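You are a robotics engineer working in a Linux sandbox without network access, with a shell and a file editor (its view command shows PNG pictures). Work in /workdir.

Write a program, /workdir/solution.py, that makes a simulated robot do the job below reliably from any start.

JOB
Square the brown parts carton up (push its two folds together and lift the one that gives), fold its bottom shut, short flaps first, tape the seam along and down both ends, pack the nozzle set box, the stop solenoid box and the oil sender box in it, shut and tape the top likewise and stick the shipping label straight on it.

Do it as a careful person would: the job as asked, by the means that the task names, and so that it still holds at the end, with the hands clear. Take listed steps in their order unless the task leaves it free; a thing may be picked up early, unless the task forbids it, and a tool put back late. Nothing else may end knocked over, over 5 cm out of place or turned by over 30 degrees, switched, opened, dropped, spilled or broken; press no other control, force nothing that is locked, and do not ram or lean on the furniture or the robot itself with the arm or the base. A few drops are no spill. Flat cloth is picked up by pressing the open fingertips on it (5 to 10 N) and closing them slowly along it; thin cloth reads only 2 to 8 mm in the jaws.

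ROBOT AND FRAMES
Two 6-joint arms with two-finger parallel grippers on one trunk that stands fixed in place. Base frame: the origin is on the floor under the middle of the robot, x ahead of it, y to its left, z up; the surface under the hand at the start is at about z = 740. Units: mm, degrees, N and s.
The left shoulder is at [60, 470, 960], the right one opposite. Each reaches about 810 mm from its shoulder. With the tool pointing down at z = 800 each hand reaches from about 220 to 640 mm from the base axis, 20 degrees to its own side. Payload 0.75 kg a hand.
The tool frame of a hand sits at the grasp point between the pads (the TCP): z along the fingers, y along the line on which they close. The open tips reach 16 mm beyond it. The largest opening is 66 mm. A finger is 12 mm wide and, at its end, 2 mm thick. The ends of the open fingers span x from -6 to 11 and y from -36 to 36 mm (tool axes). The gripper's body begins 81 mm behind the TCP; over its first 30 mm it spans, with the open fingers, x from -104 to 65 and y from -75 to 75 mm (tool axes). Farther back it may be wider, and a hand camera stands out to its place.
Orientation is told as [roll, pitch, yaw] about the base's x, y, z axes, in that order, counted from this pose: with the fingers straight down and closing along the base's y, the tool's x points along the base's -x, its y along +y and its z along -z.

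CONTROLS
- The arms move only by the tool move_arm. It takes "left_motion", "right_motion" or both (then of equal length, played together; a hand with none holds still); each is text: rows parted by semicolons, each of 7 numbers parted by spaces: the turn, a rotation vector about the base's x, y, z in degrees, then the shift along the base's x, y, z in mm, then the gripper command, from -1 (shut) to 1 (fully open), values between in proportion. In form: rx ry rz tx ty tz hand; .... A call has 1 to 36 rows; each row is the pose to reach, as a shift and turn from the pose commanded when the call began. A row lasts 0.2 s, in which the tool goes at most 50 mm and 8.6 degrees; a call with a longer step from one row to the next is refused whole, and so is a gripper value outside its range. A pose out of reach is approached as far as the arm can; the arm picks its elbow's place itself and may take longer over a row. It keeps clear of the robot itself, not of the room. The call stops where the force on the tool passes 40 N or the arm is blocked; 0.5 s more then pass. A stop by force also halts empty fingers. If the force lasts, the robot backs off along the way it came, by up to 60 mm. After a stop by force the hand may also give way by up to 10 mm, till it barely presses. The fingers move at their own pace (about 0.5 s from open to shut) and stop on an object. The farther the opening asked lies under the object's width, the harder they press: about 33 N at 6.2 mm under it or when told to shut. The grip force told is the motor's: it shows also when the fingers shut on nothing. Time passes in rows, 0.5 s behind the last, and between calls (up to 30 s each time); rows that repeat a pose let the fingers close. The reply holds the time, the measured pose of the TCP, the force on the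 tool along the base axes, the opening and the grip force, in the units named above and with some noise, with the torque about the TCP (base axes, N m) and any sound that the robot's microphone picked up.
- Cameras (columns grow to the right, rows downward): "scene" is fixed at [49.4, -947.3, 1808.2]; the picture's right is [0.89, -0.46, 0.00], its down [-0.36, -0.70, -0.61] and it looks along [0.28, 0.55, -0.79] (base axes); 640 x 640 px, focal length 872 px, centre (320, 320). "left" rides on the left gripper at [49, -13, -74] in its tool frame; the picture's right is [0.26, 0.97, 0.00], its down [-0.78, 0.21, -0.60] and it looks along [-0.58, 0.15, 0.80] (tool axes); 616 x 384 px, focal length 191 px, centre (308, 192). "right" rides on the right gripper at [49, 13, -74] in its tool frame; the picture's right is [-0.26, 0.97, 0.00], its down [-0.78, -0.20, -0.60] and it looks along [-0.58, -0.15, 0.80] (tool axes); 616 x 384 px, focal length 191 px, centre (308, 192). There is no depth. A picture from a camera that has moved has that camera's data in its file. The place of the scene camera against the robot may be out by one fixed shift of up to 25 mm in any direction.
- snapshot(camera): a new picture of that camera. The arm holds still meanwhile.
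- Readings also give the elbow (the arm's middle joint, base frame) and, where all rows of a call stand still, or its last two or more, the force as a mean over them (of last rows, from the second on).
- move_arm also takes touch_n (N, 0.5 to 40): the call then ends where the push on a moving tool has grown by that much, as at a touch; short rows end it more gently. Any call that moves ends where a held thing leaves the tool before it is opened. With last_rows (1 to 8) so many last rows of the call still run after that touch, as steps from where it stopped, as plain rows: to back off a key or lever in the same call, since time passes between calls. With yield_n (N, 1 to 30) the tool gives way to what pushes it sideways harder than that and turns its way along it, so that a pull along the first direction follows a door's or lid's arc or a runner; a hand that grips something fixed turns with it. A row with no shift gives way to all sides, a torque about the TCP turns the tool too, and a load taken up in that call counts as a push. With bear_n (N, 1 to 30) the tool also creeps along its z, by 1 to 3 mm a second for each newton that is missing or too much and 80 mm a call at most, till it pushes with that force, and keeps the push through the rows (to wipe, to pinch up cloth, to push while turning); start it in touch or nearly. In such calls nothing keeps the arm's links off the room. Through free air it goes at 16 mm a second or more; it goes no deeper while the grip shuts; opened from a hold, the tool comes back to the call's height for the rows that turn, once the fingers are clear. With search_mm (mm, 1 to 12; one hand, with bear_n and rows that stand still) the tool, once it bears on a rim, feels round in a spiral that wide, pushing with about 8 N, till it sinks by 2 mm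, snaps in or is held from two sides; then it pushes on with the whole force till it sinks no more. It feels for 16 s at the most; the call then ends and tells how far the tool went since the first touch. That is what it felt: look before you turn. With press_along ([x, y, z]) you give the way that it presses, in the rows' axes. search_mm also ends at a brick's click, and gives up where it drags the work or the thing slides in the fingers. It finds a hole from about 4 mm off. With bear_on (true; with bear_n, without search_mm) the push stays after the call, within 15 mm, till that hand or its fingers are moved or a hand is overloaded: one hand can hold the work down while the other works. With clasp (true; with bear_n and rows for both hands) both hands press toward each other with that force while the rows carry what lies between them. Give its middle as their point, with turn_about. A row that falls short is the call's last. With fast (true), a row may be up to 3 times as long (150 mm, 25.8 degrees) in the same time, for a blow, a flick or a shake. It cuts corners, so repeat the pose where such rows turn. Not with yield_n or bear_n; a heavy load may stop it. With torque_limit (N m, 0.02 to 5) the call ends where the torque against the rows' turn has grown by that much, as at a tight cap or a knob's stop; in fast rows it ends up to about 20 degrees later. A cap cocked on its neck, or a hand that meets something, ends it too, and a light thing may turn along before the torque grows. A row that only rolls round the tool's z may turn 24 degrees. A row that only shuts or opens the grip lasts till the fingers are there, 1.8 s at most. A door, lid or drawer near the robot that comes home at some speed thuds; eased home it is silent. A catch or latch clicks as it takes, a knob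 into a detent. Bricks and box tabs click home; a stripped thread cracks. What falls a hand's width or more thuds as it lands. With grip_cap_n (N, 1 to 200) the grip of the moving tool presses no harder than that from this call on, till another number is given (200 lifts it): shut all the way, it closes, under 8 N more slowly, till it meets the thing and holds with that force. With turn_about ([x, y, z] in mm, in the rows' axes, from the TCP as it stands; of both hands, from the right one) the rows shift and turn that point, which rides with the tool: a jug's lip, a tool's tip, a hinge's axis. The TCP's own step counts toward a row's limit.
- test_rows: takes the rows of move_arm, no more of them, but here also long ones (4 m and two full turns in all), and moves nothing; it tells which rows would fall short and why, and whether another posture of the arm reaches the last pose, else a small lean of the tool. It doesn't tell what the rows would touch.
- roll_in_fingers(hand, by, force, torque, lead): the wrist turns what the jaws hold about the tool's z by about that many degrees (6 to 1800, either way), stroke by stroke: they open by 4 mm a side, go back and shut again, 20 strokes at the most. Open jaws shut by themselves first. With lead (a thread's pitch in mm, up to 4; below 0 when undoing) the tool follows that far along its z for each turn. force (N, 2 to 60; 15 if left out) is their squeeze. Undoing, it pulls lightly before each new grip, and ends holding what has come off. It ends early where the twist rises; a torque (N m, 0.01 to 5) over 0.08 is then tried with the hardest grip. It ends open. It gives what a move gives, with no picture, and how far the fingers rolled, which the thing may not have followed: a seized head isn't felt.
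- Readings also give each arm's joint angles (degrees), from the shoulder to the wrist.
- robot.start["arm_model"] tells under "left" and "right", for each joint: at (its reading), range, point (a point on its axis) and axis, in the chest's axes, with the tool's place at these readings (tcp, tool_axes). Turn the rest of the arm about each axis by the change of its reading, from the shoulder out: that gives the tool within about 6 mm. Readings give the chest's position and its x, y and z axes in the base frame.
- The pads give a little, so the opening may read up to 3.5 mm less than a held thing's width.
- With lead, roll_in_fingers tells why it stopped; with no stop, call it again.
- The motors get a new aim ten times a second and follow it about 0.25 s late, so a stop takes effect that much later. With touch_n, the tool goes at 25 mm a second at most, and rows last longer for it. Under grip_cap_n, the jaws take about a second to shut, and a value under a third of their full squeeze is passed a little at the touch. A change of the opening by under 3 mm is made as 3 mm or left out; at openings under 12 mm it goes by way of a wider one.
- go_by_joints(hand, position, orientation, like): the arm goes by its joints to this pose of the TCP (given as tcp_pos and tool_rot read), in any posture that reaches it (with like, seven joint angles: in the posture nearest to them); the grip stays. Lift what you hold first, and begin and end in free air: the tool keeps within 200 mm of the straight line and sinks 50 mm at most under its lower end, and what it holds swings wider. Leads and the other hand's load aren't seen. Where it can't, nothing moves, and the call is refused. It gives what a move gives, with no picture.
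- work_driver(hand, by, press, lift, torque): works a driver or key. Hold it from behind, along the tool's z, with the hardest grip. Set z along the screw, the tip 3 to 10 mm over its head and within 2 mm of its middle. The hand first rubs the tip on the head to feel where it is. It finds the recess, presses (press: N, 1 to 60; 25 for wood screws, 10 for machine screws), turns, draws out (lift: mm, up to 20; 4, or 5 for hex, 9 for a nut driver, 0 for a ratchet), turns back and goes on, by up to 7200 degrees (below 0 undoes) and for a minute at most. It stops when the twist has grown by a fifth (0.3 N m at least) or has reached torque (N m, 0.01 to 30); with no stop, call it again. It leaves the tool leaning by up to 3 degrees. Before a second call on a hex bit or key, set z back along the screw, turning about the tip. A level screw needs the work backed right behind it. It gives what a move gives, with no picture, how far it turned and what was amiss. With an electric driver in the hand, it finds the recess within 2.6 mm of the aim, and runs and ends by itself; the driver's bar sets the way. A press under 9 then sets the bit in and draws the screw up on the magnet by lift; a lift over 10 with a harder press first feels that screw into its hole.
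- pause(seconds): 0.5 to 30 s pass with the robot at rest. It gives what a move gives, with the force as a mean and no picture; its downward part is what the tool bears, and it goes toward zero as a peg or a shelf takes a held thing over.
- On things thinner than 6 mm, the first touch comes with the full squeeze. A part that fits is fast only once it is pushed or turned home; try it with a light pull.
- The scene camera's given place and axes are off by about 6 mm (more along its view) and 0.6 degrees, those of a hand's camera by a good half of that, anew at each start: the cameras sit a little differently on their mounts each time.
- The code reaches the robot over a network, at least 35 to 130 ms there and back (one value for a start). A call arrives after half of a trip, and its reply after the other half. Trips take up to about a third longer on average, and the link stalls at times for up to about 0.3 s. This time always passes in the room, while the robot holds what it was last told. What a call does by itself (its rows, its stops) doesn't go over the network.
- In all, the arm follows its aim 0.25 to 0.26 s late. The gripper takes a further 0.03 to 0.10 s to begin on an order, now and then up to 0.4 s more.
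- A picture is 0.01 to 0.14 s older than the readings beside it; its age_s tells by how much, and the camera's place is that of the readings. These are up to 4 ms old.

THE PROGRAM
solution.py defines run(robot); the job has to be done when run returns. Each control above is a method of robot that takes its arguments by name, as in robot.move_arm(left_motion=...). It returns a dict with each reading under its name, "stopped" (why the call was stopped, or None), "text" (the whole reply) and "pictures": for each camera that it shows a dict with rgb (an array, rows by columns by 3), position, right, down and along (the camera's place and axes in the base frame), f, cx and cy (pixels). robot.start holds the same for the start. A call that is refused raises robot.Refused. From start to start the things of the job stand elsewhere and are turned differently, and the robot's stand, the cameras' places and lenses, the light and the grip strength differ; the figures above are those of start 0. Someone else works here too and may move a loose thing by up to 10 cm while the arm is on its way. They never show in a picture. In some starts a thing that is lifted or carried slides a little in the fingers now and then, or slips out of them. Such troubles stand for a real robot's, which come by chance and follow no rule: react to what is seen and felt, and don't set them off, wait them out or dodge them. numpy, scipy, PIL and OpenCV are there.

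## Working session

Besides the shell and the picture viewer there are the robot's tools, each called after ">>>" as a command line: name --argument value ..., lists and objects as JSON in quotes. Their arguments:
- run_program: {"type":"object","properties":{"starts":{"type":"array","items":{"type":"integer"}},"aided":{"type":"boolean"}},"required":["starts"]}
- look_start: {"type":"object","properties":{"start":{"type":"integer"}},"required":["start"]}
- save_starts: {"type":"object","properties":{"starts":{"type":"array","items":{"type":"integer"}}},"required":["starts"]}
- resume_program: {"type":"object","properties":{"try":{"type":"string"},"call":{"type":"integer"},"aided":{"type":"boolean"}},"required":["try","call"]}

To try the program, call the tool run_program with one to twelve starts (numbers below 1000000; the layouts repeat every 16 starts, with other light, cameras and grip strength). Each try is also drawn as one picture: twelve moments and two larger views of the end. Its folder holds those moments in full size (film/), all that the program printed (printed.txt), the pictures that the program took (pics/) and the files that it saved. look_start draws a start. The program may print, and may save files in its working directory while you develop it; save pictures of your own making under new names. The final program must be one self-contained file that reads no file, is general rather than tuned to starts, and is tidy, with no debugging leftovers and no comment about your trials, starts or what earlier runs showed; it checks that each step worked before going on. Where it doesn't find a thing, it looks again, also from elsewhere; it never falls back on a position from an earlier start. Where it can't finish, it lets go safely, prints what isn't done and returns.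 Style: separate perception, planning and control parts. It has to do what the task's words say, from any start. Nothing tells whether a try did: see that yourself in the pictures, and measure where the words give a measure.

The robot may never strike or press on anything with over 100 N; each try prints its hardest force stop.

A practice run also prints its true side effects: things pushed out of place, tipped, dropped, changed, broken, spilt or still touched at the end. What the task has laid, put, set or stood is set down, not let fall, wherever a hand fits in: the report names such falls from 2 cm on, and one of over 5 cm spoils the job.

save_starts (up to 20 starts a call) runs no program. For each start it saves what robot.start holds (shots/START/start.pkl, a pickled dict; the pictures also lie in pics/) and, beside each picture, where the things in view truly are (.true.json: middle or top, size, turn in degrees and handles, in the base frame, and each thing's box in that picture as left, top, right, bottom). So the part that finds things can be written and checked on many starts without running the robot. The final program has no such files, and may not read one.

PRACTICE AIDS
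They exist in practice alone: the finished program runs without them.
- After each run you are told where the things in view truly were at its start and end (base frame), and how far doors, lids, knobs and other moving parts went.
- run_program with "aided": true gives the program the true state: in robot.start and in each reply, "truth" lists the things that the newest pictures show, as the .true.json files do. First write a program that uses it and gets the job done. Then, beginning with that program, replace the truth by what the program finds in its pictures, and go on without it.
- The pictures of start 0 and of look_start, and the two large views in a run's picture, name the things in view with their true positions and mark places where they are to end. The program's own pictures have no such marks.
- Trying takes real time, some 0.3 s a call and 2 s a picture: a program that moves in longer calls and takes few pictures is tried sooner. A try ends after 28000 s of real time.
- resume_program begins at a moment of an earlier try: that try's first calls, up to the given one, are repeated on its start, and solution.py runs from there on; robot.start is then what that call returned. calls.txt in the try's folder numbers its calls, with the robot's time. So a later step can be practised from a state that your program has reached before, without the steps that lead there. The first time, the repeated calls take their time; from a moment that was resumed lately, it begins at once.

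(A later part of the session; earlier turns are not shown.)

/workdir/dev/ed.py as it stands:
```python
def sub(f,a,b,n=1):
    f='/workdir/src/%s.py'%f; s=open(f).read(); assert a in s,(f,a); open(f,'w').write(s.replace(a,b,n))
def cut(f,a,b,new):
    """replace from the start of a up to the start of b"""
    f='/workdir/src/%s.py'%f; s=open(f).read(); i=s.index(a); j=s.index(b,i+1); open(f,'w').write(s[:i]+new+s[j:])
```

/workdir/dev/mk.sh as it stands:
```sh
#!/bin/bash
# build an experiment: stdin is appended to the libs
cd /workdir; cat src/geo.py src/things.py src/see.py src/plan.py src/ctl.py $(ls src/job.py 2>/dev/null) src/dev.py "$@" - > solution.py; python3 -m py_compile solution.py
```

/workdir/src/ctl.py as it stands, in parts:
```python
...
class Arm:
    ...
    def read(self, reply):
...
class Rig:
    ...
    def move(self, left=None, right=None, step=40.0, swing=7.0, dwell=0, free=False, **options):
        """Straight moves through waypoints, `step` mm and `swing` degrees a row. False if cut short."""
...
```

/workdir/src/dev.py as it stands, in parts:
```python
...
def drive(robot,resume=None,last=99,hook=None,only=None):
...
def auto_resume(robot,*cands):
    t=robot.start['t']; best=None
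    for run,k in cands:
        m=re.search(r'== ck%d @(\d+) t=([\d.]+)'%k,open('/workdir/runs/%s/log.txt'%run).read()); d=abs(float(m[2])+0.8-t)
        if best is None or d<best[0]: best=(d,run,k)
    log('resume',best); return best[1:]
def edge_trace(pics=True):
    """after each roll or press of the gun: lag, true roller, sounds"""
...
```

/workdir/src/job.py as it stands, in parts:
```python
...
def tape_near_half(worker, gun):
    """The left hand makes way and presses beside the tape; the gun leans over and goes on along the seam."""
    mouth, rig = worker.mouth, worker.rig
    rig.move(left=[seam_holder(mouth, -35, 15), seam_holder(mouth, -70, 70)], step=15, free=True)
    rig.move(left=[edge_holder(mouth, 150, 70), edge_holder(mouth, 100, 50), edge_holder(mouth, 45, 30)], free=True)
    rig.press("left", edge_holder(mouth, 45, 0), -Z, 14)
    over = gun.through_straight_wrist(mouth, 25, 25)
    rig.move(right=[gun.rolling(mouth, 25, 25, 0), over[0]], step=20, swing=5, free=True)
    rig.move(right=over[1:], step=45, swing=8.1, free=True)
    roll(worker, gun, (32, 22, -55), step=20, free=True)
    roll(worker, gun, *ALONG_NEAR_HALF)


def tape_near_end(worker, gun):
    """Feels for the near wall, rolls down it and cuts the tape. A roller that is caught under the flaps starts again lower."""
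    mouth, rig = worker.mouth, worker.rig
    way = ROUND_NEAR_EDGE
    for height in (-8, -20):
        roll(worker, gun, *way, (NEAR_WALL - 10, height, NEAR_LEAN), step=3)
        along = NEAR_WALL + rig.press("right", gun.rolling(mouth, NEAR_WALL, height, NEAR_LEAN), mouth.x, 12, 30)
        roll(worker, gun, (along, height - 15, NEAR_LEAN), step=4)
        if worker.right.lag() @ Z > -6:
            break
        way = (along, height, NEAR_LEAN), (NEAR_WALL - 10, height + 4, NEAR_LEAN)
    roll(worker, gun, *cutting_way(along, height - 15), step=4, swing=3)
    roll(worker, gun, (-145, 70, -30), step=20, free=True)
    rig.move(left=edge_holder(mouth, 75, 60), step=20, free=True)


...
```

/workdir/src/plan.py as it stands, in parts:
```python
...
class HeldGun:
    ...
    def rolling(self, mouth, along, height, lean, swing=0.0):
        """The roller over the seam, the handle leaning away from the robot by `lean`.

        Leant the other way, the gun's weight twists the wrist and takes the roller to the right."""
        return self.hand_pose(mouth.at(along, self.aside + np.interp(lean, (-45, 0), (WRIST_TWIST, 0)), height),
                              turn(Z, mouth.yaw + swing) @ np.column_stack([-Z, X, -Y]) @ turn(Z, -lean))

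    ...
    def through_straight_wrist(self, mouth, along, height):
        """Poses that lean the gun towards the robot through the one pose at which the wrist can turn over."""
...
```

```bash
cd /workdir && grep -n "^def \|^class \|^[A-Z_, ]* = " src/plan.py | head -120 && sed -n '/^class HeldGun/,/^def tape_views/p' src/plan.py
```

```text
7:HAND_POINTS = filled(HAND_BODY)
8:FINGER_POINTS = filled(finger_wedges(0, root=31)[:1])
11:def facing(bearing, pitch=0.0):
16:def within_reach(hand, p, R, spare=25.0):
21:def lifted(pose, by):
25:def raised(hand, pose, level):
33:def lifting_step(hand, pose):
38:def strain(hand, pose):
46:def hand_points(pose):
51:class Obstacle(Frame):
66:ROBOT_STAND = Obstacle((0, 0, 0), (-300, 180), (-900, 900), 820)
67:BACK_OF_BENCH = Obstacle((0, 0, 0), (690, 1500), (-900, 900), 1100)
70:def obstacles_of(name, pose):
82:def room_of(poses, *names):
86:def crowding(points, room, margin=15.0):
90:def cheapest(options, *costs):
101:def product(*ranges):
105:def on_bench(pose, z=TABLE):
113:def viewpoint(hand, target, bearing, pitch, distance):
115:    R = facing(bearing, pitch)
121:SURVEY = [((330, 200, 0, 0, 440), (330, -330, 0, 0, 440)),
129:REST = {"left": (vec(300, 330, 1010), TOOL_DOWN, FULL_OPENING), "right": (vec(300, -400, 1010), TOOL_DOWN, FULL_OPENING)}
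132:def survey_poses(variant=0):
137:def side_views(target, variant=0, skew=0.0):
148:FOLD_LEVEL = 7.8
151:def fold_stop(carton, u, z, tilt=20.0):
153:    R = tool_axes(carton.x * sin(tilt) - Z * cos(tilt), carton.y)
157:def astride_fold(carton, tilt):
161:def fold_lifter(carton, angle, squeeze, z, tilt=25.0):
163:    R = astride_fold(carton, tilt)
168:def top_presser(carton, angle, press):
170:    R = astride_fold(carton, -9)
174:def tube_grip(carton, depth, rise=0.0, pitch=0.0, opening=FULL_OPENING):
179:def wall_grip(pose, lift, opening=0.0):
184:def upturning_way(tube, goal):
189:def squaring_poses(carton):
195:FLAT_POINTS = filled(FLAT_SOLIDS)
196:LEANING_POINTS = np.array([(-104 - k, v, k) for k in range(0, 101, 12) for v in range(-122, 123, 15)], float)
199:def flat_way(start, end, count):
207:def sliding_stroke(start, end, room):
231:def squaring_space(start, end):
237:def in_the_way(name, pose, space, margin=10.0):
241:def squaring_place(poses):
260:ROLLS = (0, -9, 9, -18, 18)
263:def box_grip(name, pose, hold, back=0.0, lift=0.0, opening=FULL_OPENING):
266:    R = turn(Z, pose[2] + hold.flip) @ turn(X, hold.roll) @ facing(0, hold.pitch)
271:def box_points(name, pose, lift=0.0):
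275:def grip_cost(name, pose, hold, room):
284:def holds_for(name, pose, room, hand):
297:def carrying_places(name, start, end, hold):
305:def plan_carry(name, start, room, spot_cost):
329:def carrying_way(name, start, end, hold, room):
340:def parking_cost(name, space, room):
352:def end_folder(mouth, hand, inside, height, opening):
359:def side_folder(mouth, hand, inside, height, tilt=22.0, opening=50.0):
365:def seam_holder(mouth, along, height):
370:def edge_holder(mouth, aside, height, tilt=55.0):
381:ALONG_NEAR_HALF = (32, -8, -50), (15, -8, -50), (-5, -16, -50), (-30, -20, -50), (-92, -19, -50)
382:ROUND_NEAR_EDGE = (-108, -7, -50), (-119, 3, -52), (-126, 2, -56)
383:NEAR_WALL, NEAR_LEAN, WRIST_TWIST = -117, -58, 9
384:HANGING_LEVEL = TABLE + 350
387:def over_far_edge(berth):
393:def cutting_way(along, height):
398:def gun_grip(pose, back=0.0, lift=0.0, opening=50.0):
399:    R = facing(pose[2], 34)
403:def handy(pose):
416:def is_handy(pose, room):
422:def tail_grip(pose, side, lean, back=0.0):
425:    R = turn(on_bench(pose).x, roll) @ facing(pose[2] + 90 - 90 * side + swing, pitch)
430:def tail_lean(pose, side, room):
439:def laying_way(spot):
442:        R = facing(spot[2], 8 + 0.45 * rise)
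449:def gun_parking(pose, space):
455:class HeldGun:
463:        R = axes @ self.axes.T
488:def gun_showings(mouth):
498:def tape_views(mouth):
509:def clasper(bench, hand, along, height, gap, turned):
512:    R = tool_axes(-side * bench.y * cos(5) - Z * sin(5), side * bench.x)
513:    R = turn(R[:, 2], -side * (turned + 12)) @ R
517:def end_grip(bench, depth, rise=0.0, pitch=0.0, opening=0.0):
523:def upright_grip(pose, lift, opening=0.0):
528:def righting_way(bench, goal):
534:PLACES = {"nozzle set box": (-57, 22), "stop solenoid box": (53, -22), "oil sender box": (-3, 0)}
535:PACKING_PITCH = -10
538:def packing_hold(name, pose, room):
545:def in_carton(name, mouth, hold, lift, opening=0.0):
553:def inside_view(mouth):
557:def standing_obstacle(pose):
566:LABEL_ASIDE = 35.0
569:def label_grip(pose, level, hold, back=0.0, opening=0.0):
575:def label_hold(pose):
586:def label_place(mouth):
591:def held_label_views(mouth):
597:def corrected(place, seen):
603:def label_rest(hold):
608:def label_presser(mouth, along, height, opening):
616:STANDING_POINTS = filled([block((-106, 106), (-76, 76), (0, 50, 100))])
617:GUN_POINTS = filled([block((100, 160), (-32, 32), (35, 100)), block((160, 265), (-32, 32), (90, 150))])
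620:def taping_place(poses):
626:def packing_place(poses):
637:def work_space(taping, packing):
class HeldGun:
    """Poses of the right hand that put the gun's roller somewhere."""

    def __init__(self, slip, aside=0.0):
        origin, self.axes = gun_in_hand(slip)
        self.roller, self.aside = origin + self.axes @ GUN_ROLLER, aside

    def hand_pose(self, roller, axes):
        R = axes @ self.axes.T
        return roller - R @ self.roller, R, 0

    def rolling(self, mouth, along, height, lean, swing=0.0):
        """The roller over the seam, the handle leaning away from the robot by `lean`.

        Leant the other way, the gun's weight twists the wrist and takes the roller to the right."""
        return self.hand_pose(mouth.at(along, self.aside + np.interp(lean, (-45, 0), (WRIST_TWIST, 0)), height),
                              turn(Z, mouth.yaw + swing) @ np.column_stack([-Z, X, -Y]) @ turn(Z, -lean))

    def beside(self, mouth, level=TABLE + 125):
        """Upright to the right of the carton, where the gun can be turned low over the table."""
        p, R, opening = self.rolling(mouth, 20, level - mouth.origin[2], 0)
        return p - 190 * mouth.y, R, opening

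    def through_straight_wrist(self, mouth, along, height):
        """Poses that lean the gun towards the robot through the one pose at which the wrist can turn over."""
        def bend(v):
            q = inverse_kinematics("right", *self.rolling(mouth, along, height, *v)[:2])
            return q[4] * cos(q[3]), q[4] * sin(q[3])

        lean, swing = least_squares(bend, (-45, 0)).x
        return [self.rolling(mouth, along, height, lean + more, swing) for more in (15, 4, -4, -12)]


def gun_showings(mouth):
    """For the left camera to see the gun's face against the table, and then its edge along the seam: the gun's
    ways there, and the camera's places."""
    gun = HeldGun(np.zeros(6))
    face = [gun.hand_pose(vec(616, -251, 864), turn(Z, 35))]
    edge = [gun.beside(mouth), gun.beside(mouth, mouth.origin[2] + 75), gun.rolling(mouth, 95, 75, 0)]
    return [(face, viewpoint("left", (490, -260, 860), -70, 40, 420)),
            (edge, viewpoint("left", mouth.at(105, 0, 130), mouth.yaw - 8, 50, 270))]


def tape_views(mouth):
```

```bash
cd /workdir && sed -n 376,400p src/plan.py && sed -n 335,530p src/job.py
```

```text
# Planning: the tape gun
# ======================================================================================

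# Ways for the roller: along the seam, above the carton's top, and the gun's lean. They run through the card, since
# the gun is springy in the hand. The press is eased before an edge, or the roller would jump and cut the tape.
ALONG_NEAR_HALF = (32, -8, -50), (15, -8, -50), (-5, -16, -50), (-30, -20, -50), (-92, -19, -50)
ROUND_NEAR_EDGE = (-108, -7, -50), (-119, 3, -52), (-126, 2, -56)
NEAR_WALL, NEAR_LEAN, WRIST_TWIST = -117, -58, 9
HANGING_LEVEL = TABLE + 350


def over_far_edge(berth):
    """Off the far wall and down on to the top, passing the edge wider by `berth`."""
    top, landing = 22 + berth / 2, 92 - berth / 2
    return (100 + berth, 5, 10), (100 + berth, top, 5), (landing + 2, top - 2, 0), (landing, -3, 0), (landing - 27, -3, 0)


def cutting_way(along, height):
    """From the end of the strip: the gun tilts on to its blade and leaves the wall."""
    return (along, height - 3, -44), (along - 4, height - 9, -32), (along - 41, height - 21, -24)


def gun_grip(pose, back=0.0, lift=0.0, opening=50.0):
    R = facing(pose[2], 34)
    return on_bench(pose, GUN_LEVEL + lift).place(GUN_GRIP) + (TIP - back) * R[:, 2], R, opening
        if in_the_way(name, pose, space) or packing_hold(name, pose, later)[1] > 40:
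            move_box(worker, name, parking_cost(name, space, later))
    if in_the_way(GUN, worker.poses[GUN], space):
        move_gun(worker, gun_parking(worker.poses[GUN], space))


# ======================================================================================
# The job: squaring the carton up
# ======================================================================================

def slide_flat_carton(worker):
    """Makes room, and slides the flat carton to where both hands can get at its folds."""
    rig, arms, place = worker.rig, worker.rig.arms, squaring_place(worker.poses)
    for attempt in attempts("the flat carton doesn't slide to its place", 8):
        start, tolerance = worker.poses[CARTON], 8 * 1.2 ** attempt
        clear_space(worker, np.vstack([squaring_space(start, place), work_space(worker.taping_place, worker.packing_place)]))
        if near(start, place, tolerance, tolerance / 2.5):
            return
        ways, end = sliding_stroke(start, place, worker.room(CARTON))
        with worker.careful():
            worker.hop(**{hand: raised(hand, lifted(way[0], 130), 0) for hand, way in ways.items()})
            worker.confirm(CARTON, *ways)
            rig.move(free=True, **{hand: lifted(way[0], 12) for hand, way in ways.items()})
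            depths = {hand: rig.press(hand, way[0], -Z, 4) for hand, way in ways.items()}
            rig.move(step=15, dwell=2, **{hand: [lifted(pose, -depths[hand]) for pose in way] for hand, way in ways.items()})
            rig.move(step=5, dwell=1, **{hand: (arms[hand].goal[0] + 0.8 * arms[hand].lag() * (1, 1, 0),) for hand in ways})
            rig.move(step=10, free=True, **{hand: (arms[hand].p + 15 * Z,) for hand in ways})
            worker.poses[CARTON] = end
        worker.locate(CARTON)


def crack_open(worker, carton, height):
    """Pushes the folds together and lifts the one that gives. It only gives to a push right on the creases."""
    move, poses = worker.rig.move, dict(left=fold_stop(carton, -110, 0), right=fold_lifter(carton, 0, -12, 0))
    worker.hop(**{hand: lifted(pose, 70) for hand, pose in poses.items()})
    worker.confirm(CARTON, *HANDS)
    move(free=True, **{hand: lifted(pose, 10) for hand, pose in poses.items()})
    move(step=4, dwell=1, **{hand: lifted(pose, -5) for hand, pose in poses.items()})
    low, level = (worker.rig.arms[hand].p[2] - pose[0][2] for hand, pose in poses.items())
    level += height
    move(left=fold_stop(carton, -110, low + 1), right=fold_lifter(carton, 0, -10, level), free=True)
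    worker.rig.settle(1.0, right=fold_lifter(carton, 0, -4, level))
    move(left=[fold_stop(carton, -93, low), fold_stop(carton, -93, low - 6)], step=4)
    move(right=[fold_lifter(carton, *step, level) for step in ((2, 4), (9, 11), (15, 15), (23, 10), (36, -1))], step=4)
    if -worker.right.lag() @ carton.x > 10 or worker.right.force @ carton.x > 14:
        move(right=[fold_lifter(carton, angle, -2, level) for angle in (25, 12, 2)], step=8)
        raise Mishap("the fold doesn't give")


def take_fold(worker, carton, angle):
    """Brings the hands to the folds of a carton that is partly open."""
    worker.hop(left=fold_stop(carton, -115, 70), right=fold_lifter(carton, angle, -25, 40))
    worker.rig.move(left=[fold_stop(carton, -112, 10), fold_stop(carton, -100, 0)],
                    right=[fold_lifter(carton, angle, -18, -3), fold_lifter(carton, angle, 0, -3)], step=8)


def overbend(worker, carton, angle):
    """Leans the opening carton well past square, since card springs back."""
    move = worker.rig.move
    move(right=[fold_lifter(carton, a, -1, 3) for a in np.linspace(angle, 92, 7)[1:]], step=8)
    move(right=[fold_lifter(carton, 92, -1, 1, 3), top_presser(carton, 92, 7)], swing=3, dwell=1)
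    move(left=[fold_stop(carton, -114, 25), fold_stop(carton, -170, worker.clear_level - TABLE)], free=True)
    move(right=[top_presser(carton, a, 7) for a in (100, 112, 124, 132, 137)], step=8, dwell=15)
    move(right=[top_presser(carton, *step) for step in ((128, 3), (114, 0), (102, -6), (96, -50))], step=8, free=True)


def see_tube(worker, *places):
    """Finds the carton as it lies on the table, however far it is open."""
    guesses = [vec(*place[:3], angle) for place in places for angle in (3, 30, 60, 90)]
    worker.tube = worker.look((*places[0][:2], TABLE + 70), lambda pictures: find_tube(pictures, guesses))
    if worker.tube is None:
        worker.tube = vec(*worker.locate(CARTON), 0)
    worker.poses[CARTON] = worker.tube[:3]


def square_carton(worker):
    for attempt in attempts("the carton doesn't open", 9):
        angle = 0 if worker.tube is None else worker.tube[3]
        if angle < 12:
            slide_flat_carton(worker)
        carton = on_bench(worker.poses[CARTON])
        with worker.careful():
            if angle < 12:
                crack_open(worker, carton, FOLD_LEVEL + (0, 1.5, -1.5)[attempt % 3])
            else:
                take_fold(worker, carton, angle)
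            overbend(worker, carton, 36 if angle < 12 else angle)
        see_tube(worker, worker.poses[CARTON])
        if worker.tube[3] > 85:
            return


# ======================================================================================
# The job: turning the carton
# ======================================================================================

def stand_upturned(worker):
    """Takes the lying carton by its upper wall and stands it on its top flaps."""
    move, goal, worker.top = worker.rig.move, worker.taping_place, UPTURNED_TOP
    for _ in attempts("the carton doesn't stand bottom up"):
        tube = on_bench(worker.tube)
        with worker.careful():
            worker.hop(right=tube_grip(tube, -25, 80, 38))
            move(right=[tube_grip(tube, -20, 15, 28), tube_grip(tube, -8, 5, 24)], free=True)
            move(right=[tube_grip(tube, 50, -6, 22), tube_grip(tube, 80, -3, 12), tube_grip(tube, 82)], step=15, free=True)
            worker.rig.settle(right=tube_grip(tube, 82))
            move(right=(None, None, 0), dwell=4)
            worker.put_down = functools.partial(worker.lower, "right")
            move(right=upturning_way(tube, goal), step=22, swing=6, free=True)
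            move(right=wall_grip(goal, -6), step=5, dwell=1)
            move(right=wall_grip(goal, -2, 36), dwell=2)
            worker.put_down = None
            move(right=wall_grip(goal, 110, 36), step=25, free=True)
        if worker.sees_standing(UPTURNED_TOP, [vec(*goal, *OPEN)]):
            return
        see_tube(worker, worker.tube)


def see_tipped(worker, guess):
    worker.tipped = worker.look((*guess[:2], TABLE + 100), lambda pictures: find_tipped_carton(pictures, guess))
    return worker.tipped is not None


def tip_over(worker):
    """Clasps the carton by its sides and turns it on to an end, with its open top towards the robot."""
    for _ in attempts("the carton doesn't tip over"):
        bench = on_bench(worker.standing)
        both = functools.partial(worker.both, clasper, bench)
        with worker.careful():
            worker.hop(**{hand: clasper(bench, hand, -58, 230, 105, 0) for hand in HANDS})
            both((-58, 140, 92, 0), free=True)
            worker.rig.settle(**{hand: clasper(bench, hand, -58, 140, 86, 0) for hand in HANDS})
            both((-58, 140, 69, 0), step=4)
            worker.put_down = functools.partial(worker.lower, *HANDS)
            both((-58, 165, 69, 0), step=10)
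            both(*((-58 + 73 * k, 165 + 60 * sin(180 * k) + 18 * k, 69, 90 * k) for k in np.linspace(0, 1, 13)[1:]), swing=8)
            both((15, 157, 69, 90), step=4)
            worker.put_down = None
            both((15, 160, 92, 90), step=8, free=True)
            both((15, 300, 120, 90), free=True)
        if see_tipped(worker, vec(*bench.at(-3, 0)[:2], bench.yaw)):
            return
        worker.see_carton()


def stand_upright(worker):
    """Takes the tipped carton by its upper wall and stands it on its bottom."""
    move, goal = worker.rig.move, worker.packing_place
    for _ in attempts("the carton doesn't stand on its bottom"):
        bench = on_bench(worker.tipped)
        with worker.careful():
            worker.hop(right=end_grip(bench, -40, 55, 30, 50))
            move(right=end_grip(bench, -22, 0, 10, 50), free=True)
            move(right=[end_grip(bench, 20, 0, 5, 50), end_grip(bench, 70, 0, 0, 50)], step=15, free=True)
            worker.rig.settle(right=end_grip(bench, 82, 0, 0, 50))
            move(right=(None, None, 0), dwell=4)
            worker.put_down = functools.partial(worker.lower, "right")
            move(right=righting_way(bench, goal), step=20, swing=5, free=True)
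            move(right=upright_grip(goal, -3), step=5, dwell=1)
            move(right=upright_grip(goal, -1, 32), dwell=2)
            worker.put_down = None
            move(right=upright_grip(goal, 125, 32), step=25, free=True)
        if worker.sees_standing(UPRIGHT_TOP, [vec(*goal, *OPEN)]):
            return
        if not see_tipped(worker, worker.tipped):
            raise Unfinished("the carton has fallen over")


# ======================================================================================
# The job: folding the flaps
# ======================================================================================

def fold_ends(worker):
    """Pushes both short flaps in and creases them against their walls; by those, draws the carton to its place."""
    gap = 29 if worker.top == UPRIGHT_TOP else 0
    pinch = 3 + 0.9 * gap, -30, gap
    for attempt in attempts("the short flaps don't stay folded", 4):
        mouth, goal = worker.mouth, on_bench(worker.taping_place, worker.top)
        with worker.careful():
            worker.hop(**{hand: end_folder(mouth, hand, -16, 88, 6) for hand in HANDS})
            worker.both(end_folder, mouth, (-16, 45, 6), step=15, free=True)
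            worker.both(end_folder, mouth, (10, 40, 60), (28, 30, 60), (38, 10, 60), (38, -28, 60), step=8)
            worker.both(end_folder, mouth, pinch, step=5, dwell=10, grip_cap_n=15)
            worker.both(end_folder, goal, pinch, step=6, swing=2, dwell=15 if gap else 5)
            worker.both(end_folder, goal, (34, -28, 60), dwell=2, grip_cap_n=200)
            worker.both(end_folder, goal, (34, 20, 60), (34, 90, 60), step=20, free=True)
        flaps = worker.see_carton(worker.taping_place, (90, 90, *worker.standing[5:]))
        if min(flaps[:2]) > 55 and near(worker.standing, worker.taping_place, 12 + 6 * attempt, 5 + 2 * attempt):
            return


FOLDING_WAY = (12, 46), (24, 41), (35, 26), (42, 11), (45, -4)
LIFTING_WAY = (-88, 2, 35), (-58, 6, 35), (-45, 34, 30), (-20, 46)


def fold_sides_together(worker):
```

```bash
cd /workdir && ls runs | tail -12 && for r in runs/14[5-8]_start*; do echo == $r; grep -v "glance\|locate\|sees_standing\|resume\|DIP" $r/log.txt | cut -c1-150 | head -34; done; grep -n "GUN_ROLLER\s*=\|GUN_ROLLER," src/things.py
```

```text
143_start37
143_start46
144_start53
144_start54
144_start55
144_start56
144_start57
144_start58
145_start54
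146_start57
147_start57
148_start57
== runs/145_start54
== ck5 @169 t=275.0 tape_seam
#195 find_held_gun 2,1,4,-1,-1,-2 
#199 press l lag14 depth14 F15
  SND#201 rip, rip
  SND#202 rip, rip
  SND#203 rip
    far done read 28,5,18 roller 15,7,12 l1 s-4 lag -2,2,-21 RRR C  b91 f91 l96 
#207 press l lag14 depth14 F15
    held read 26,4,18 roller 11,8,12 l2 s-4 lag -0,2,-21 RRR C 352,-62,-21 b
    up8 read 25,-1,24 roller 11,1,19 l1 s-3 lag 2,4,-16 RRR C 352,-62,-21 b
    up16 read 25,-2,31 roller 11,1,25 l1 s-3 lag 2,4,-15 RRR C 352,-62,-21 b
    up25 read 25,-1,40 roller 11,1,34 l1 s-3 lag 2,3,-15 RRR C 352,-62,-21 b
    lean0.3 read 26,-2,19 roller 12,12,13 l-9 s-7 lag -1,-2,-3 RRR C 352,-62,-21 b
    lean0.7 read 26,-1,20 roller 10,25,15 l-20 s-13 lag -0,0,-4 RRR C 352,-62,-21 b
    lean1.0 read 21,8,26 roller 5,41,24 l-30 s-21 lag 0,0,0 RRR C 352,-62,-21 b
    over read 23,9,30 roller 18,16,30 l-61 s-28 lag 0,0,0 RRR C 352,-62,-21 b
    32 read 32,8,22 roller 22,7,10 l-52 s-0 lag 0,0,0 RRR C  b90 f91 l96 
  SND#225 rip, rip, rip, rip, rip
    along read -81,13,-0 roller -69,6,9 l-60 s0 lag -3,-1,-12 RRRRRRRR C  b90 f91 l96 
  SND#227 rip
    -108,-7,-50 read -102,10,1 roller -90,3,9 l-58 s1 lag -2,-0,-4 RRRRRRRRR C  b90 f91 l96 
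    -119,3,-52 read -119,8,3 roller -127,4,-10 l-50 s-0 lag 0,1,0 RRRRRRRRR C  b90 f91 l96 
    -126,2,-56 read -125,9,1 roller -133,7,-11 l-54 s-1 lag -1,0,1 RRRRRRRRR C  b90 f91 l96 
    -127,-8,-58 read -125,8,-8 roller -132,3,-21 l-56 s0 lag -1,1,0 RRRRRRRRR C  b90 f91 l96 
    d0 read -118,8,-12 roller -125,5,-25 l-56 s-1 lag 1,0,4 RRRRRRRRR C  b90 f91 l96 
  SND#237 rip
    d8 read -116,9,-12 roller -124,6,-25 l-55 s-1 lag 6,1,3 RRRRRRRRRR C  b90 f91 l96 
    d16 read -113,10,-11 roller -124,7,-27 l-53 s-1 lag 10,2,1 RRRRRRRRRR C  b90 f91 l96 
    d24 read -108,11,-11 roller -125,7,-31 l-51 s-2 lag 12,2,-0 RRRRRRRRRR C  b90 f91 l96 
    d30 read -101,11,-11 roller -118,8,-32 l-50 s-2 lag 11,1,0 RRRRRRRRRR C  b90 f91 l96 
UNFINISHED end
== runs/146_start57
== ck14 @377 t=667.2 tape_seam
#403 find_held_gun 2,4,5,-1,3,-1 
#407 press l lag14 depth14 F19
  SND#409 rip, rip
  SND#410 rip, rip
  SND#411 rip
    far done read 29,4,11 roller 21,-4,12 l1 s0 lag -3,0,-14 RRR C 362,-68,-18 b
#415 press l lag14 depth14 F16
    held read 27,3,11 roller 20,-7,12 l1 s1 lag -1,1,-14 RRR C 362,-68,-18 b
    up8 read 24,1,18 roller 17,-7,19 l1 s1 lag 1,0,-10 RRR C 362,-68,-18 b
    up16 read 25,1,24 roller 18,-8,24 l1 s1 lag -0,0,-8 RRR C 362,-68,-18 b
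    up25 read 25,0,29 roller 17,-9,31 l2 s2 lag -1,0,-4 RRR C 362,-68,-18 b
    lean0.3 read 25,-0,21 roller 18,-2,20 l-7 s-1 lag -2,-1,-1 RRR C 362,-68,-18 b
    lean0.7 read 24,1,21 roller 17,5,19 l-16 s-5 lag -1,-1,-1 RRR C 362,-68,-17 b
    lean1.0 read 22,6,25 roller 14,18,22 l-24 s-9 lag 0,0,0 RRR C 362,-68,-17 b
    over read 25,9,29 roller 24,9,23 l-53 s-16 lag 0,0,0 RRR C 362,-68,-17 b
    32 read 33,9,22 roller 30,-1,13 l-54 s2 lag 0,0,0 RRR C 362,-68,-17 b
  SND#433 rip, rip, rip, rip, rip
    along read -84,13,-4 roller -65,2,10 l-62 s2 lag -1,-1,-9 RRRRRRRR C 362,-68,-17 b
  SND#435 rip
    -108,-7,-50 read -105,8,-0 roller -87,0,11 l-59 s1 lag 0,1,-4 RRRRRRRRR C 362,-68,-17 b
  SND#437 rip
    -119,3,-52 read -119,6,4 roller -118,0,-3 l-52 s1 lag 1,2,0 RRRRRRRRRR C 362,-68,-17 b
    -126,2,-56 read -127,8,1 roller -126,2,-7 l-55 s1 lag 0,0,0 RRRRRRRRRR C 362,-68,-17 b
    -127,-8,-58 read -128,7,-8 roller -126,1,-17 l-57 s1 lag 1,1,0 RRRRRRRRRR C 362,-68,-17 b
    d0 read -120,7,-10 roller -119,1,-19 l-57 s1 lag 2,2,2 RRRRRRRRRR C 362,-68,-17 b
    d8 read -116,8,-9 roller -121,2,-23 l-55 s1 lag 6,2,0 RRRRRRRRRR C 362,-68,-17 b
  SND#447 rip
    d16 read -112,10,-9 roller -120,5,-26 l-53 s-0 lag 9,2,-1 RRRRRRRRRRR C 362,-68,-17 b
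    d24 read -104,11,-11 roller -119,3,-34 l-49 s0 lag 9,1,1 RRRRRRRRRRR C 362,-68,-17 b
    d30 read -101,12,-11 roller -121,2,-38 l-47 s1 lag 11,1,-0 RRRRRRRRRRR C 363,-68,-16 b
UNFINISHED end
== runs/147_start57
== ck14 @377 t=667.2 tape_seam
#403 find_held_gun 2,4,4,-0,3,-0 
#407 press l lag14 depth14 F19
  SND#409 rip, rip
  SND#410 rip, rip
  SND#411 rip
#414 press l lag14 depth14 F16
  SND#418 rip, rip, rip, rip, rip
    T 26 read -127,9,-7 roller -122,5,-11 l-59 s1 lag -0,-1,-2 
  SND#421 snap, rip
    T 7 read -115,11,-9 roller -120,5,-25 l-53 s0 lag 8,0,-1 SR
    T 3 read -111,11,-8 roller -120,6,-27 l-52 s-0 lag 8,0,-2 
    T 2 read -108,11,-9 roller -120,4,-30 l-50 s1 lag 9,0,-2 
    T 2 read -105,10,-9 roller -122,4,-35 l-48 s0 lag 9,1,-2 
    T 2 read -102,12,-8 roller -122,4,-35 l-47 s1 lag 10,-0,-3 
    T 2 read -101,13,-7 roller -121,5,-35 l-47 s1 lag 10,-1,-4 
    T 2 read -100,13,-7 roller -121,4,-36 l-46 s1 lag 11,-1,-4 
#434 press r lag12 depth31 F9
  SND#435 rip, snap, rip
    T 4 read -98,13,-24 roller -120,1,-53 l-46 s1 lag 9,0,-3 RSR
  SND#437 snap
    T 23 read -123,3,-45 roller -144,-5,-56 l-18 s2 lag -2,-0,1 S
    T 6 read -144,6,70 roller -162,-2,56 l-24 s2 lag -0,-2,0 
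    T 0 read -144,6,71 roller -162,-2,57 l-24 s2 lag -0,0,-1 
UNFINISHED end
== runs/148_start57
== ck14 @377 t=667.2 tape_seam
#401 find_held_gun 3,4,5,-1,4,-0 
#405 press l lag14 depth14 F20
  SND#407 rip, rip
  SND#408 rip, rip
  SND#409 rip
#412 press l lag14 depth14 F15
E lift0 (17,-3,12l2) (18,-6,22l1) (17,-6,27l1) (17,-3,31l1) (17,-4,34l1) (18,-5,37l1) (16,-6,44l2) (16,-6,48l2) (16,-6,54l2) (16,-8,58l2) (14,-5,64l2)
  SND#441 snap, rip
  SND#443 rip
E again (68,-6,23l2) (67,-5,12l3)SR (49,-8,12l2)R
E along (45,-9,22l2) (26,-9,14l2) (20,-11,14l2) (13,-11,14l2) (4,-9,14l2) (-3,-11,16l3) (-10,-11,16l3) (-18,-11,16l3) (-23,-11,15l2) (-29,-11,14l2) (-
  SND#472 rip
  SND#474 rip
E again (43,0,10l-56)R (26,0,10l-57)R
E lift50 (8,3,15l-50) (6,2,21l-49) (6,2,26l-49) (6,2,33l-49) (8,3,39l-50) (8,3,45l-50) (6,0,50l-49) (7,2,57l-49) (6,2,62l-49) (7,4,69l-50) (5,2,75l-49
  SND#502 rip, rip
  SND#504 rip
E again (29,2,13l-49) (47,5,11l-56)RR (26,5,10l-56)R
  SND#510 rip
  SND#516 rip
  SND#522 snap, rip
E gap (10,3,11l-51) (-15,2,11l-50) (-3,8,10l-56)R (-16,2,10l-50) (-46,1,13l-51) (-35,7,9l-58)R (-49,3,12l-51) (-95,2,11l-50) (-78,7,10l-58)SR
UNFINISHED end
14:GUN_LEVEL, GUN_ROLLER, GUN_ROLL, GUN_GRIP = 769.0, vec(141.5, -52, 0), vec(37, 7, 0), vec(-40, -17.5, 0)
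```

```bash
cd /workdir && for r in runs/140_start* runs/144_start*; do echo -n "$r: "; grep -B2 -A3 "press r" $r/log.txt | grep "SND\|press r" | sed 's/SND#[0-9]*//; s/rip/R/g; s/snap/S/g; s/[ ,]//g; s/#[0-9]*pressrlag12/ /; s/depth/d/' | tr '\n' '|'; echo; done
```

```text
runs/140_start29: R|R| d19F11|R|S|R|R| d12F10|R| d15F9|R|S|
runs/140_start46: R|R| d30F9|RS|R|R| d32F10|S|
runs/140_start50: RR|R| d18F10|R|S|RR|R| d17F10|R|S|
runs/140_start51: R|R| d17F10|R|S|R|R| d17F10|R|RS|
runs/140_start52: R|R| d19F11|R|S|RR|R| d18F10|R|S|
runs/140_start63: R|R| d18F10|RRS|R|R| d18F10|R|RS|
runs/144_start53: R|R| d25F11|R|S|R|R| d17F10|R|S|
runs/144_start54: R|R| d23F11|R|S|R|R| d21F9|S|R|R| d23F11|RS|R|R| d29F11|R|S|
runs/144_start55: R|R| d30F10|RS|R|R| d33F10|RS|
runs/144_start56: R|R| d12F11|R|S|RRRRR|R| d34F10|R|S|
runs/144_start57: RR|R| d30F10|R|S|R|SR| d31F9|R|SRS|R|SR| d31F10|RSR|S|R|S| d32F4| d34F4|
runs/144_start58: RRRR|R| d15F9|R|RS|R|R| d14F9|RRS|
```

```bash
cd /workdir && cp -r src src_bak_149 && python3 - <<'EOF'
exec(open('/workdir/dev/ed.py').read())
sub('plan',"ROUND_NEAR_EDGE = (-108, -7, -50), (-119, 3, -52), (-126, 2, -56)","ROUND_NEAR_EDGE = (-108, -16, -50), (-118, -9, -53), (-126, 0, -56)")
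sub('job',"""    over = gun.through_straight_wrist(mouth, 25, 25)
    rig.move(right=[gun.rolling(mouth, 25, 25, 0), over[0]], step=20, swing=5, free=True)""","""    over = gun.through_straight_wrist(mouth, 25, 36)
    rig.move(right=[gun.rolling(mouth, 25, 36, 0), gun.rolling(mouth, 25, 36, -15), over[0]], step=20, swing=5, free=True)""")
sub('job',"mouth.x, 12, 30)","mouth.x, 10, 22)")
EOF
dev/mk.sh <<'EOF'
def run(robot):
    r=auto_resume(robot,('144_start54',5),('144_start57',14),('122_start37',5),('122_start45',5),('122_start35',14),('111_start27',5),('111_start30',5),('144_start55',14),('140_start46',14))
    edge_trace()
    drive(robot,resume=r,last=r[1])
EOF
grep "== ck14\|== ck5" runs/144_start55/log.txt runs/140_start46/log.txt
```

```text
runs/144_start55/log.txt:== ck5 @166 t=256.0 tape_seam
runs/144_start55/log.txt:== ck14 @404 t=679.9 tape_seam
runs/140_start46/log.txt:== ck5 @194 t=306.3 tape_seam
runs/140_start46/log.txt:== ck14 @446 t=763.9 tape_seam
```

>>> resume_program --try "144_start57" --call 377 --aided true

```text
start 57: the program ran to its end; ended at 813 s after 80 calls; force stops 0; side effects: none; picture: runs/149_start57/film.png
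truly, at the start (base frame, mm): brown parts carton middle [313.0, -139.0, 742.0], turned -71.0 degrees; nozzle set box middle [322.0, 168.0, 756.0], turned -15.0 degrees; brown parts carton inside top [271.0, -153.0, 813.0], turned -71.0 degrees; stop solenoid box middle [381.0, 261.0, 762.0], turned -81.0 degrees; oil sender box middle [416.0, 75.0, 760.0], turned -97.0 degrees; shipping label middle [530.0, 179.0, 815.0], turned -70.0 degrees; brown parts carton left wall middle [303.0, -111.0, 748.0], turned to 2.0 degrees (shut 90.0, open 0.0); brown parts carton left top flap middle [381.0, -84.0, 748.0], turned to 0.0 degrees (shut 90.0, open 0.0); brown parts carton front top flap middle [395.0, -111.0, 742.0], turned to 0.0 degrees (shut 90.0, open 0.0); brown parts carton left bottom flap middle [225.0, -137.0, 748.0], turned to 0.0 degrees (shut 90.0, open 0.0); brown parts carton front bottom flap middle [232.0, -167.0, 742.0], turned to 0.0 degrees (shut 90.0, open 0.0); brown parts carton back wall middle [359.0, -271.0, 751.0], turned to 178.0 degrees (shut 90.0, open 0.0); brown parts carton back top flap middle [440.0, -243.0, 751.0], turned to 0.0 degrees (shut 90.0, open 0.0); brown parts carton back bottom flap middle [277.0, -299.0, 751.0], turned to 0.0 degrees (shut 90.0, open 0.0); brown parts carton right wall middle [368.0, -300.0, 744.0], turned to 2.0 degrees (shut 90.0, open 0.0); label feeder middle [561.0, 190.0, 777.0], turned -70.0 degrees
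truly, at the end (base frame, mm): brown parts carton middle [383.0, 1.0, 792.0], turned -19.0 degrees; shipping label middle [530.0, 179.0, 815.0], turned -70.0 degrees; brown parts carton right top flap middle [425.0, -90.0, 839.0], turned to 90.0 degrees (shut 90.0, open 0.0); brown parts carton right wall middle [459.0, -100.0, 792.0], turned to 87.7 degrees (shut 90.0, open 0.0); brown parts carton back top flap middle [354.0, -103.0, 843.0], turned to 90.1 degrees (shut 90.0, open 0.0); brown parts carton back wall middle [342.0, -137.0, 792.0], turned to 92.3 degrees (shut 90.0, open 0.0); brown parts carton front top flap middle [372.0, -33.0, 843.0], turned to 90.3 degrees (shut 90.0, open 0.0); brown parts carton left top flap middle [300.0, -45.0, 839.0], turned to 90.0 degrees (shut 90.0, open 0.0); brown parts carton left wall middle [266.0, -35.0, 792.0], turned to 87.7 degrees (shut 90.0, open 0.0); leaflet middle [774.0, -114.0, 873.0], turned -89.0 degrees; blue tape gun middle [491.0, -491.0, 769.0], turned -15.0 degrees; label feeder middle [561.0, 190.0, 777.0], turned -70.0 degrees
truly, parts that move: brown parts carton left wall turns from 90 (shut) to 0 (open) degrees: 2 at the start, 2 to 87.7 on the way, 87.7 at the end; brown parts carton left top flap turns from 90 (shut) to 0 (open) degrees: 0 at the start, 0 to 90 on the way, 90 at the end; brown parts carton front top flap turns from 90 (shut) to 0 (open) degrees: 0 at the start, 0 to 90.4 on the way, 90.3 at the end; brown parts carton left bottom flap turns from 90 (shut) to 0 (open) degrees: 0 at the start, 0 to 0 on the way, 0 at the end; brown parts carton front bottom flap turns from 90 (shut) to 0 (open) degrees: 0 at the start, 0 to 0 on the way, 0 at the end; brown parts carton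 back wall turns from 90 (shut) to 0 (open) degrees: 178 at the start, 92.3 to 178 on the way, 92.3 at the end; brown parts carton back top flap turns from 90 (shut) to 0 (open) degrees: 0 at the start, 0 to 90.3 on the way, 90.1 at the end; brown parts carton back bottom flap turns from 90 (shut) to 0 (open) degrees: 0 at the start, 0 to 0 on the way, 0 at the end
```

>>> resume_program --try "144_start54" --call 169 --aided true

```text
start 54: the program ran to its end; ended at 507 s after 136 calls; force stops 0; side effects: none; picture: runs/150_start54/film.png
truly, at the start (base frame, mm): brown parts carton middle [398.0, -123.0, 742.0], turned -105.0 degrees; nozzle set box middle [276.0, 141.0, 756.0], turned 88.0 degrees; brown parts carton inside top [355.0, -111.0, 813.0], turned -105.0 degrees; stop solenoid box middle [433.0, 67.0, 762.0], turned 175.0 degrees; oil sender box middle [362.0, 153.0, 760.0], turned -84.0 degrees; shipping label middle [473.0, 214.0, 815.0], turned -125.0 degrees; brown parts carton left bottom flap middle [326.0, -73.0, 748.0], turned to 0.0 degrees (shut 90.0, open 0.0); brown parts carton front bottom flap middle [314.0, -101.0, 742.0], turned to 0.0 degrees (shut 90.0, open 0.0); brown parts carton left wall middle [405.0, -94.0, 748.0], turned to 2.0 degrees (shut 90.0, open 0.0); brown parts carton back bottom flap middle [278.0, -236.0, 751.0], turned to 0.0 degrees (shut 90.0, open 0.0); brown parts carton back wall middle [361.0, -258.0, 751.0], turned to 178.0 degrees (shut 90.0, open 0.0); brown parts carton left top flap middle [485.0, -115.0, 748.0], turned to 0.0 degrees (shut 90.0, open 0.0); brown parts carton front top flap middle [481.0, -145.0, 742.0], turned to 0.0 degrees (shut 90.0, open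 0.0); label feeder middle [500.0, 195.0, 777.0], turned -125.0 degrees; brown parts carton back top flap middle [445.0, -281.0, 751.0], turned to 0.0 degrees (shut 90.0, open 0.0); leaflet middle [718.0, -92.0, 873.0], turned -96.0 degrees
truly, at the end (base frame, mm): brown parts carton middle [378.0, 6.0, 861.0], turned 158.0 degrees; nozzle set box middle [273.0, 359.0, 756.0], turned 90.0 degrees; brown parts carton inside top [352.0, -61.0, 906.0], turned 158.0 degrees; stop solenoid box middle [423.0, 330.0, 762.0], turned 180.0 degrees; oil sender box middle [332.0, 240.0, 760.0], turned -91.0 degrees; shipping label middle [473.0, 214.0, 815.0], turned -125.0 degrees; brown parts carton left bottom flap middle [415.0, -87.0, 905.0], turned to 95.8 degrees (shut 90.0, open 0.0); brown parts carton left wall middle [448.0, -99.0, 861.0], turned to 91.2 degrees (shut 90.0, open 0.0); brown parts carton back bottom flap middle [341.0, -96.0, 912.0], turned to 90.4 degrees (shut 90.0, open 0.0); brown parts carton back wall middle [328.0, -129.0, 861.0], turned to 88.8 degrees (shut 90.0, open 0.0); brown parts carton front bottom flap middle [365.0, -28.0, 912.0], turned to 90.6 degrees (shut 90.0, open 0.0); brown parts carton left top flap middle [448.0, -99.0, 779.0], turned to 0.0 degrees (shut 90.0, open 0.0); brown parts carton right bottom flap middle [292.0, -37.0, 904.0], turned to 96.3 degrees (shut 90.0, open 0.0); brown parts carton back top flap middle [328.0, -129.0, 775.0], turned to 0.4 degrees (shut 90.0, open 0.0); brown parts carton right wall middle [259.0, -25.0, 861.0], turned to 91.2 degrees (shut 90.0, open 0.0); brown parts carton front top flap middle [378.0, 5.0, 775.0], turned to 1.5 degrees (shut 90.0, open 0.0)
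truly, parts that move: brown parts carton left bottom flap turns from 90 (shut) to 0 (open) degrees: 0 at the start, 0 to 95.9 on the way, 95.8 at the end; brown parts carton front bottom flap turns from 90 (shut) to 0 (open) degrees: 0 at the start, 0 to 90.7 on the way, 90.6 at the end; brown parts carton left wall turns from 90 (shut) to 0 (open) degrees: 2 at the start, 2 to 92.1 on the way, 91.2 at the end; brown parts carton back bottom flap turns from 90 (shut) to 0 (open) degrees: 0 at the start, 0 to 90.6 on the way, 90.4 at the end; brown parts carton back wall turns from 90 (shut) to 0 (open) degrees: 178 at the start, 87.9 to 178 on the way, 88.8 at the end; brown parts carton left top flap turns from 90 (shut) to 0 (open) degrees: 0 at the start, 0 to 0 on the way, 0 at the end; brown parts carton front top flap turns from 90 (shut) to 0 (open) degrees: 0 at the start, -0.2 to 2.6 on the way, 1.5 at the end; brown parts carton back top flap turns from 90 (shut) to 0 (open) degrees: 0 at the start, 0 to 1.2 on the way, 0.4 at the end
```

```bash
cd /workdir; for r in runs/149_start* runs/150_start*; do echo == $r; grep -v "glance\|locate\|resume\|DIP\|SND" $r/log.txt | cut -c1-150 | head -44; done
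```

```text
== runs/149_start57
== ck14 @377 t=667.2 tape_seam
#401 find_held_gun 4,4,4,-1,3,0 
#405 press l lag14 depth14 F18
  ROLL 78,-12 lag -7,-0 > 112,-2,-18l0 RR
  ROLL 65,-3 lag -2,-15 > 61,-3,12l1 RR
  ROLL 25,-3 lag -2,-15 > 22,-3,12l1 R
#415 press l lag14 depth14 F16
  ROLL -92,-19 lag -2,-10 > -64,2,11l-62 RRRRR
  ROLL -127,-8 lag 1,-3 > -131,4,-19l-55 RR
#424 press r lag10 depth13 F8
  ROLL -104,-23 lag 8,-1 > -119,5,-40l-53 
  ROLL -145,-44 lag -1,1 > -156,-3,-53l-20 RS
#452 sees_standing 364,-69,-18,84,93,104,119 true 362,-68,-17 b90 f90 l90 r90 w88
#457 is_taped True 
== ck15 @457 t=813.1 stick_label
== runs/150_start54
== ck5 @169 t=275.0 tape_seam
  STOP#184 stopped in row 10 (right hand): the held thing left the tool; the comm []
  MISHAP#185 the right hand doesn't hold what it should < carry_gun:1985 check_grip:1786
  MISHAP#185 the right hand doesn't hold what it should < lay_gun:2001 check_grip:1786
#222 sees_standing 360,-62,-22,90,90,59,104 true 352,-64,-20 b49 f49 l96 r96 w92
#248 find_held_gun -0,1,5,-1,2,-2 
#252 press l lag14 depth14 F16
  ROLL 78,-12 lag -10,-1 > 108,-4,-19l1 RR
  ROLL 65,-3 lag -0,-16 > 55,3,12l1 RR
  ROLL 25,-3 lag 0,-17 > 14,3,12l1 R
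#262 press l lag14 depth14 F18
  ROLL -92,-19 lag -5,-12 > -74,6,9l-59 RRRRR
  ROLL -127,-8 lag -1,2 > -136,2,-16l-57 RR
#271 press r lag10 depth14 F10
  ROLL -103,-23 lag 9,-3 > -124,6,-30l-56 R
  ROLL -144,-44 lag -3,5 > -155,-4,-54l-22 S
#300 sees_standing 360,-61,-22,112,84,118,119 true 353,-62,-20 b90 f91 l96 r96 w91
#305 is_taped True 
== ck6 @305 t=506.4 tip_over
```

```bash
cd /workdir && dev/mk.sh <<'EOF'
def run(robot):
    drive(robot)
EOF
cat dev/brief.sh
```

```text
#!/bin/bash
cd /workdir; for d in $(ls -d runs/$1_start* | sort -t t -k3 -n); do echo "--- ${d##*start} $(tail -1 $d/log.txt | cut -c1-60) $(grep '^# true' $d/log.txt)"; grep -E "MISHAP|HIT|UNFIN|thud|is_taped False|Traceback|snap.*snap|NOT SEEN|tilt|right hand\): the held" $d/log.txt | cut -c1-${2:-150}; done
```

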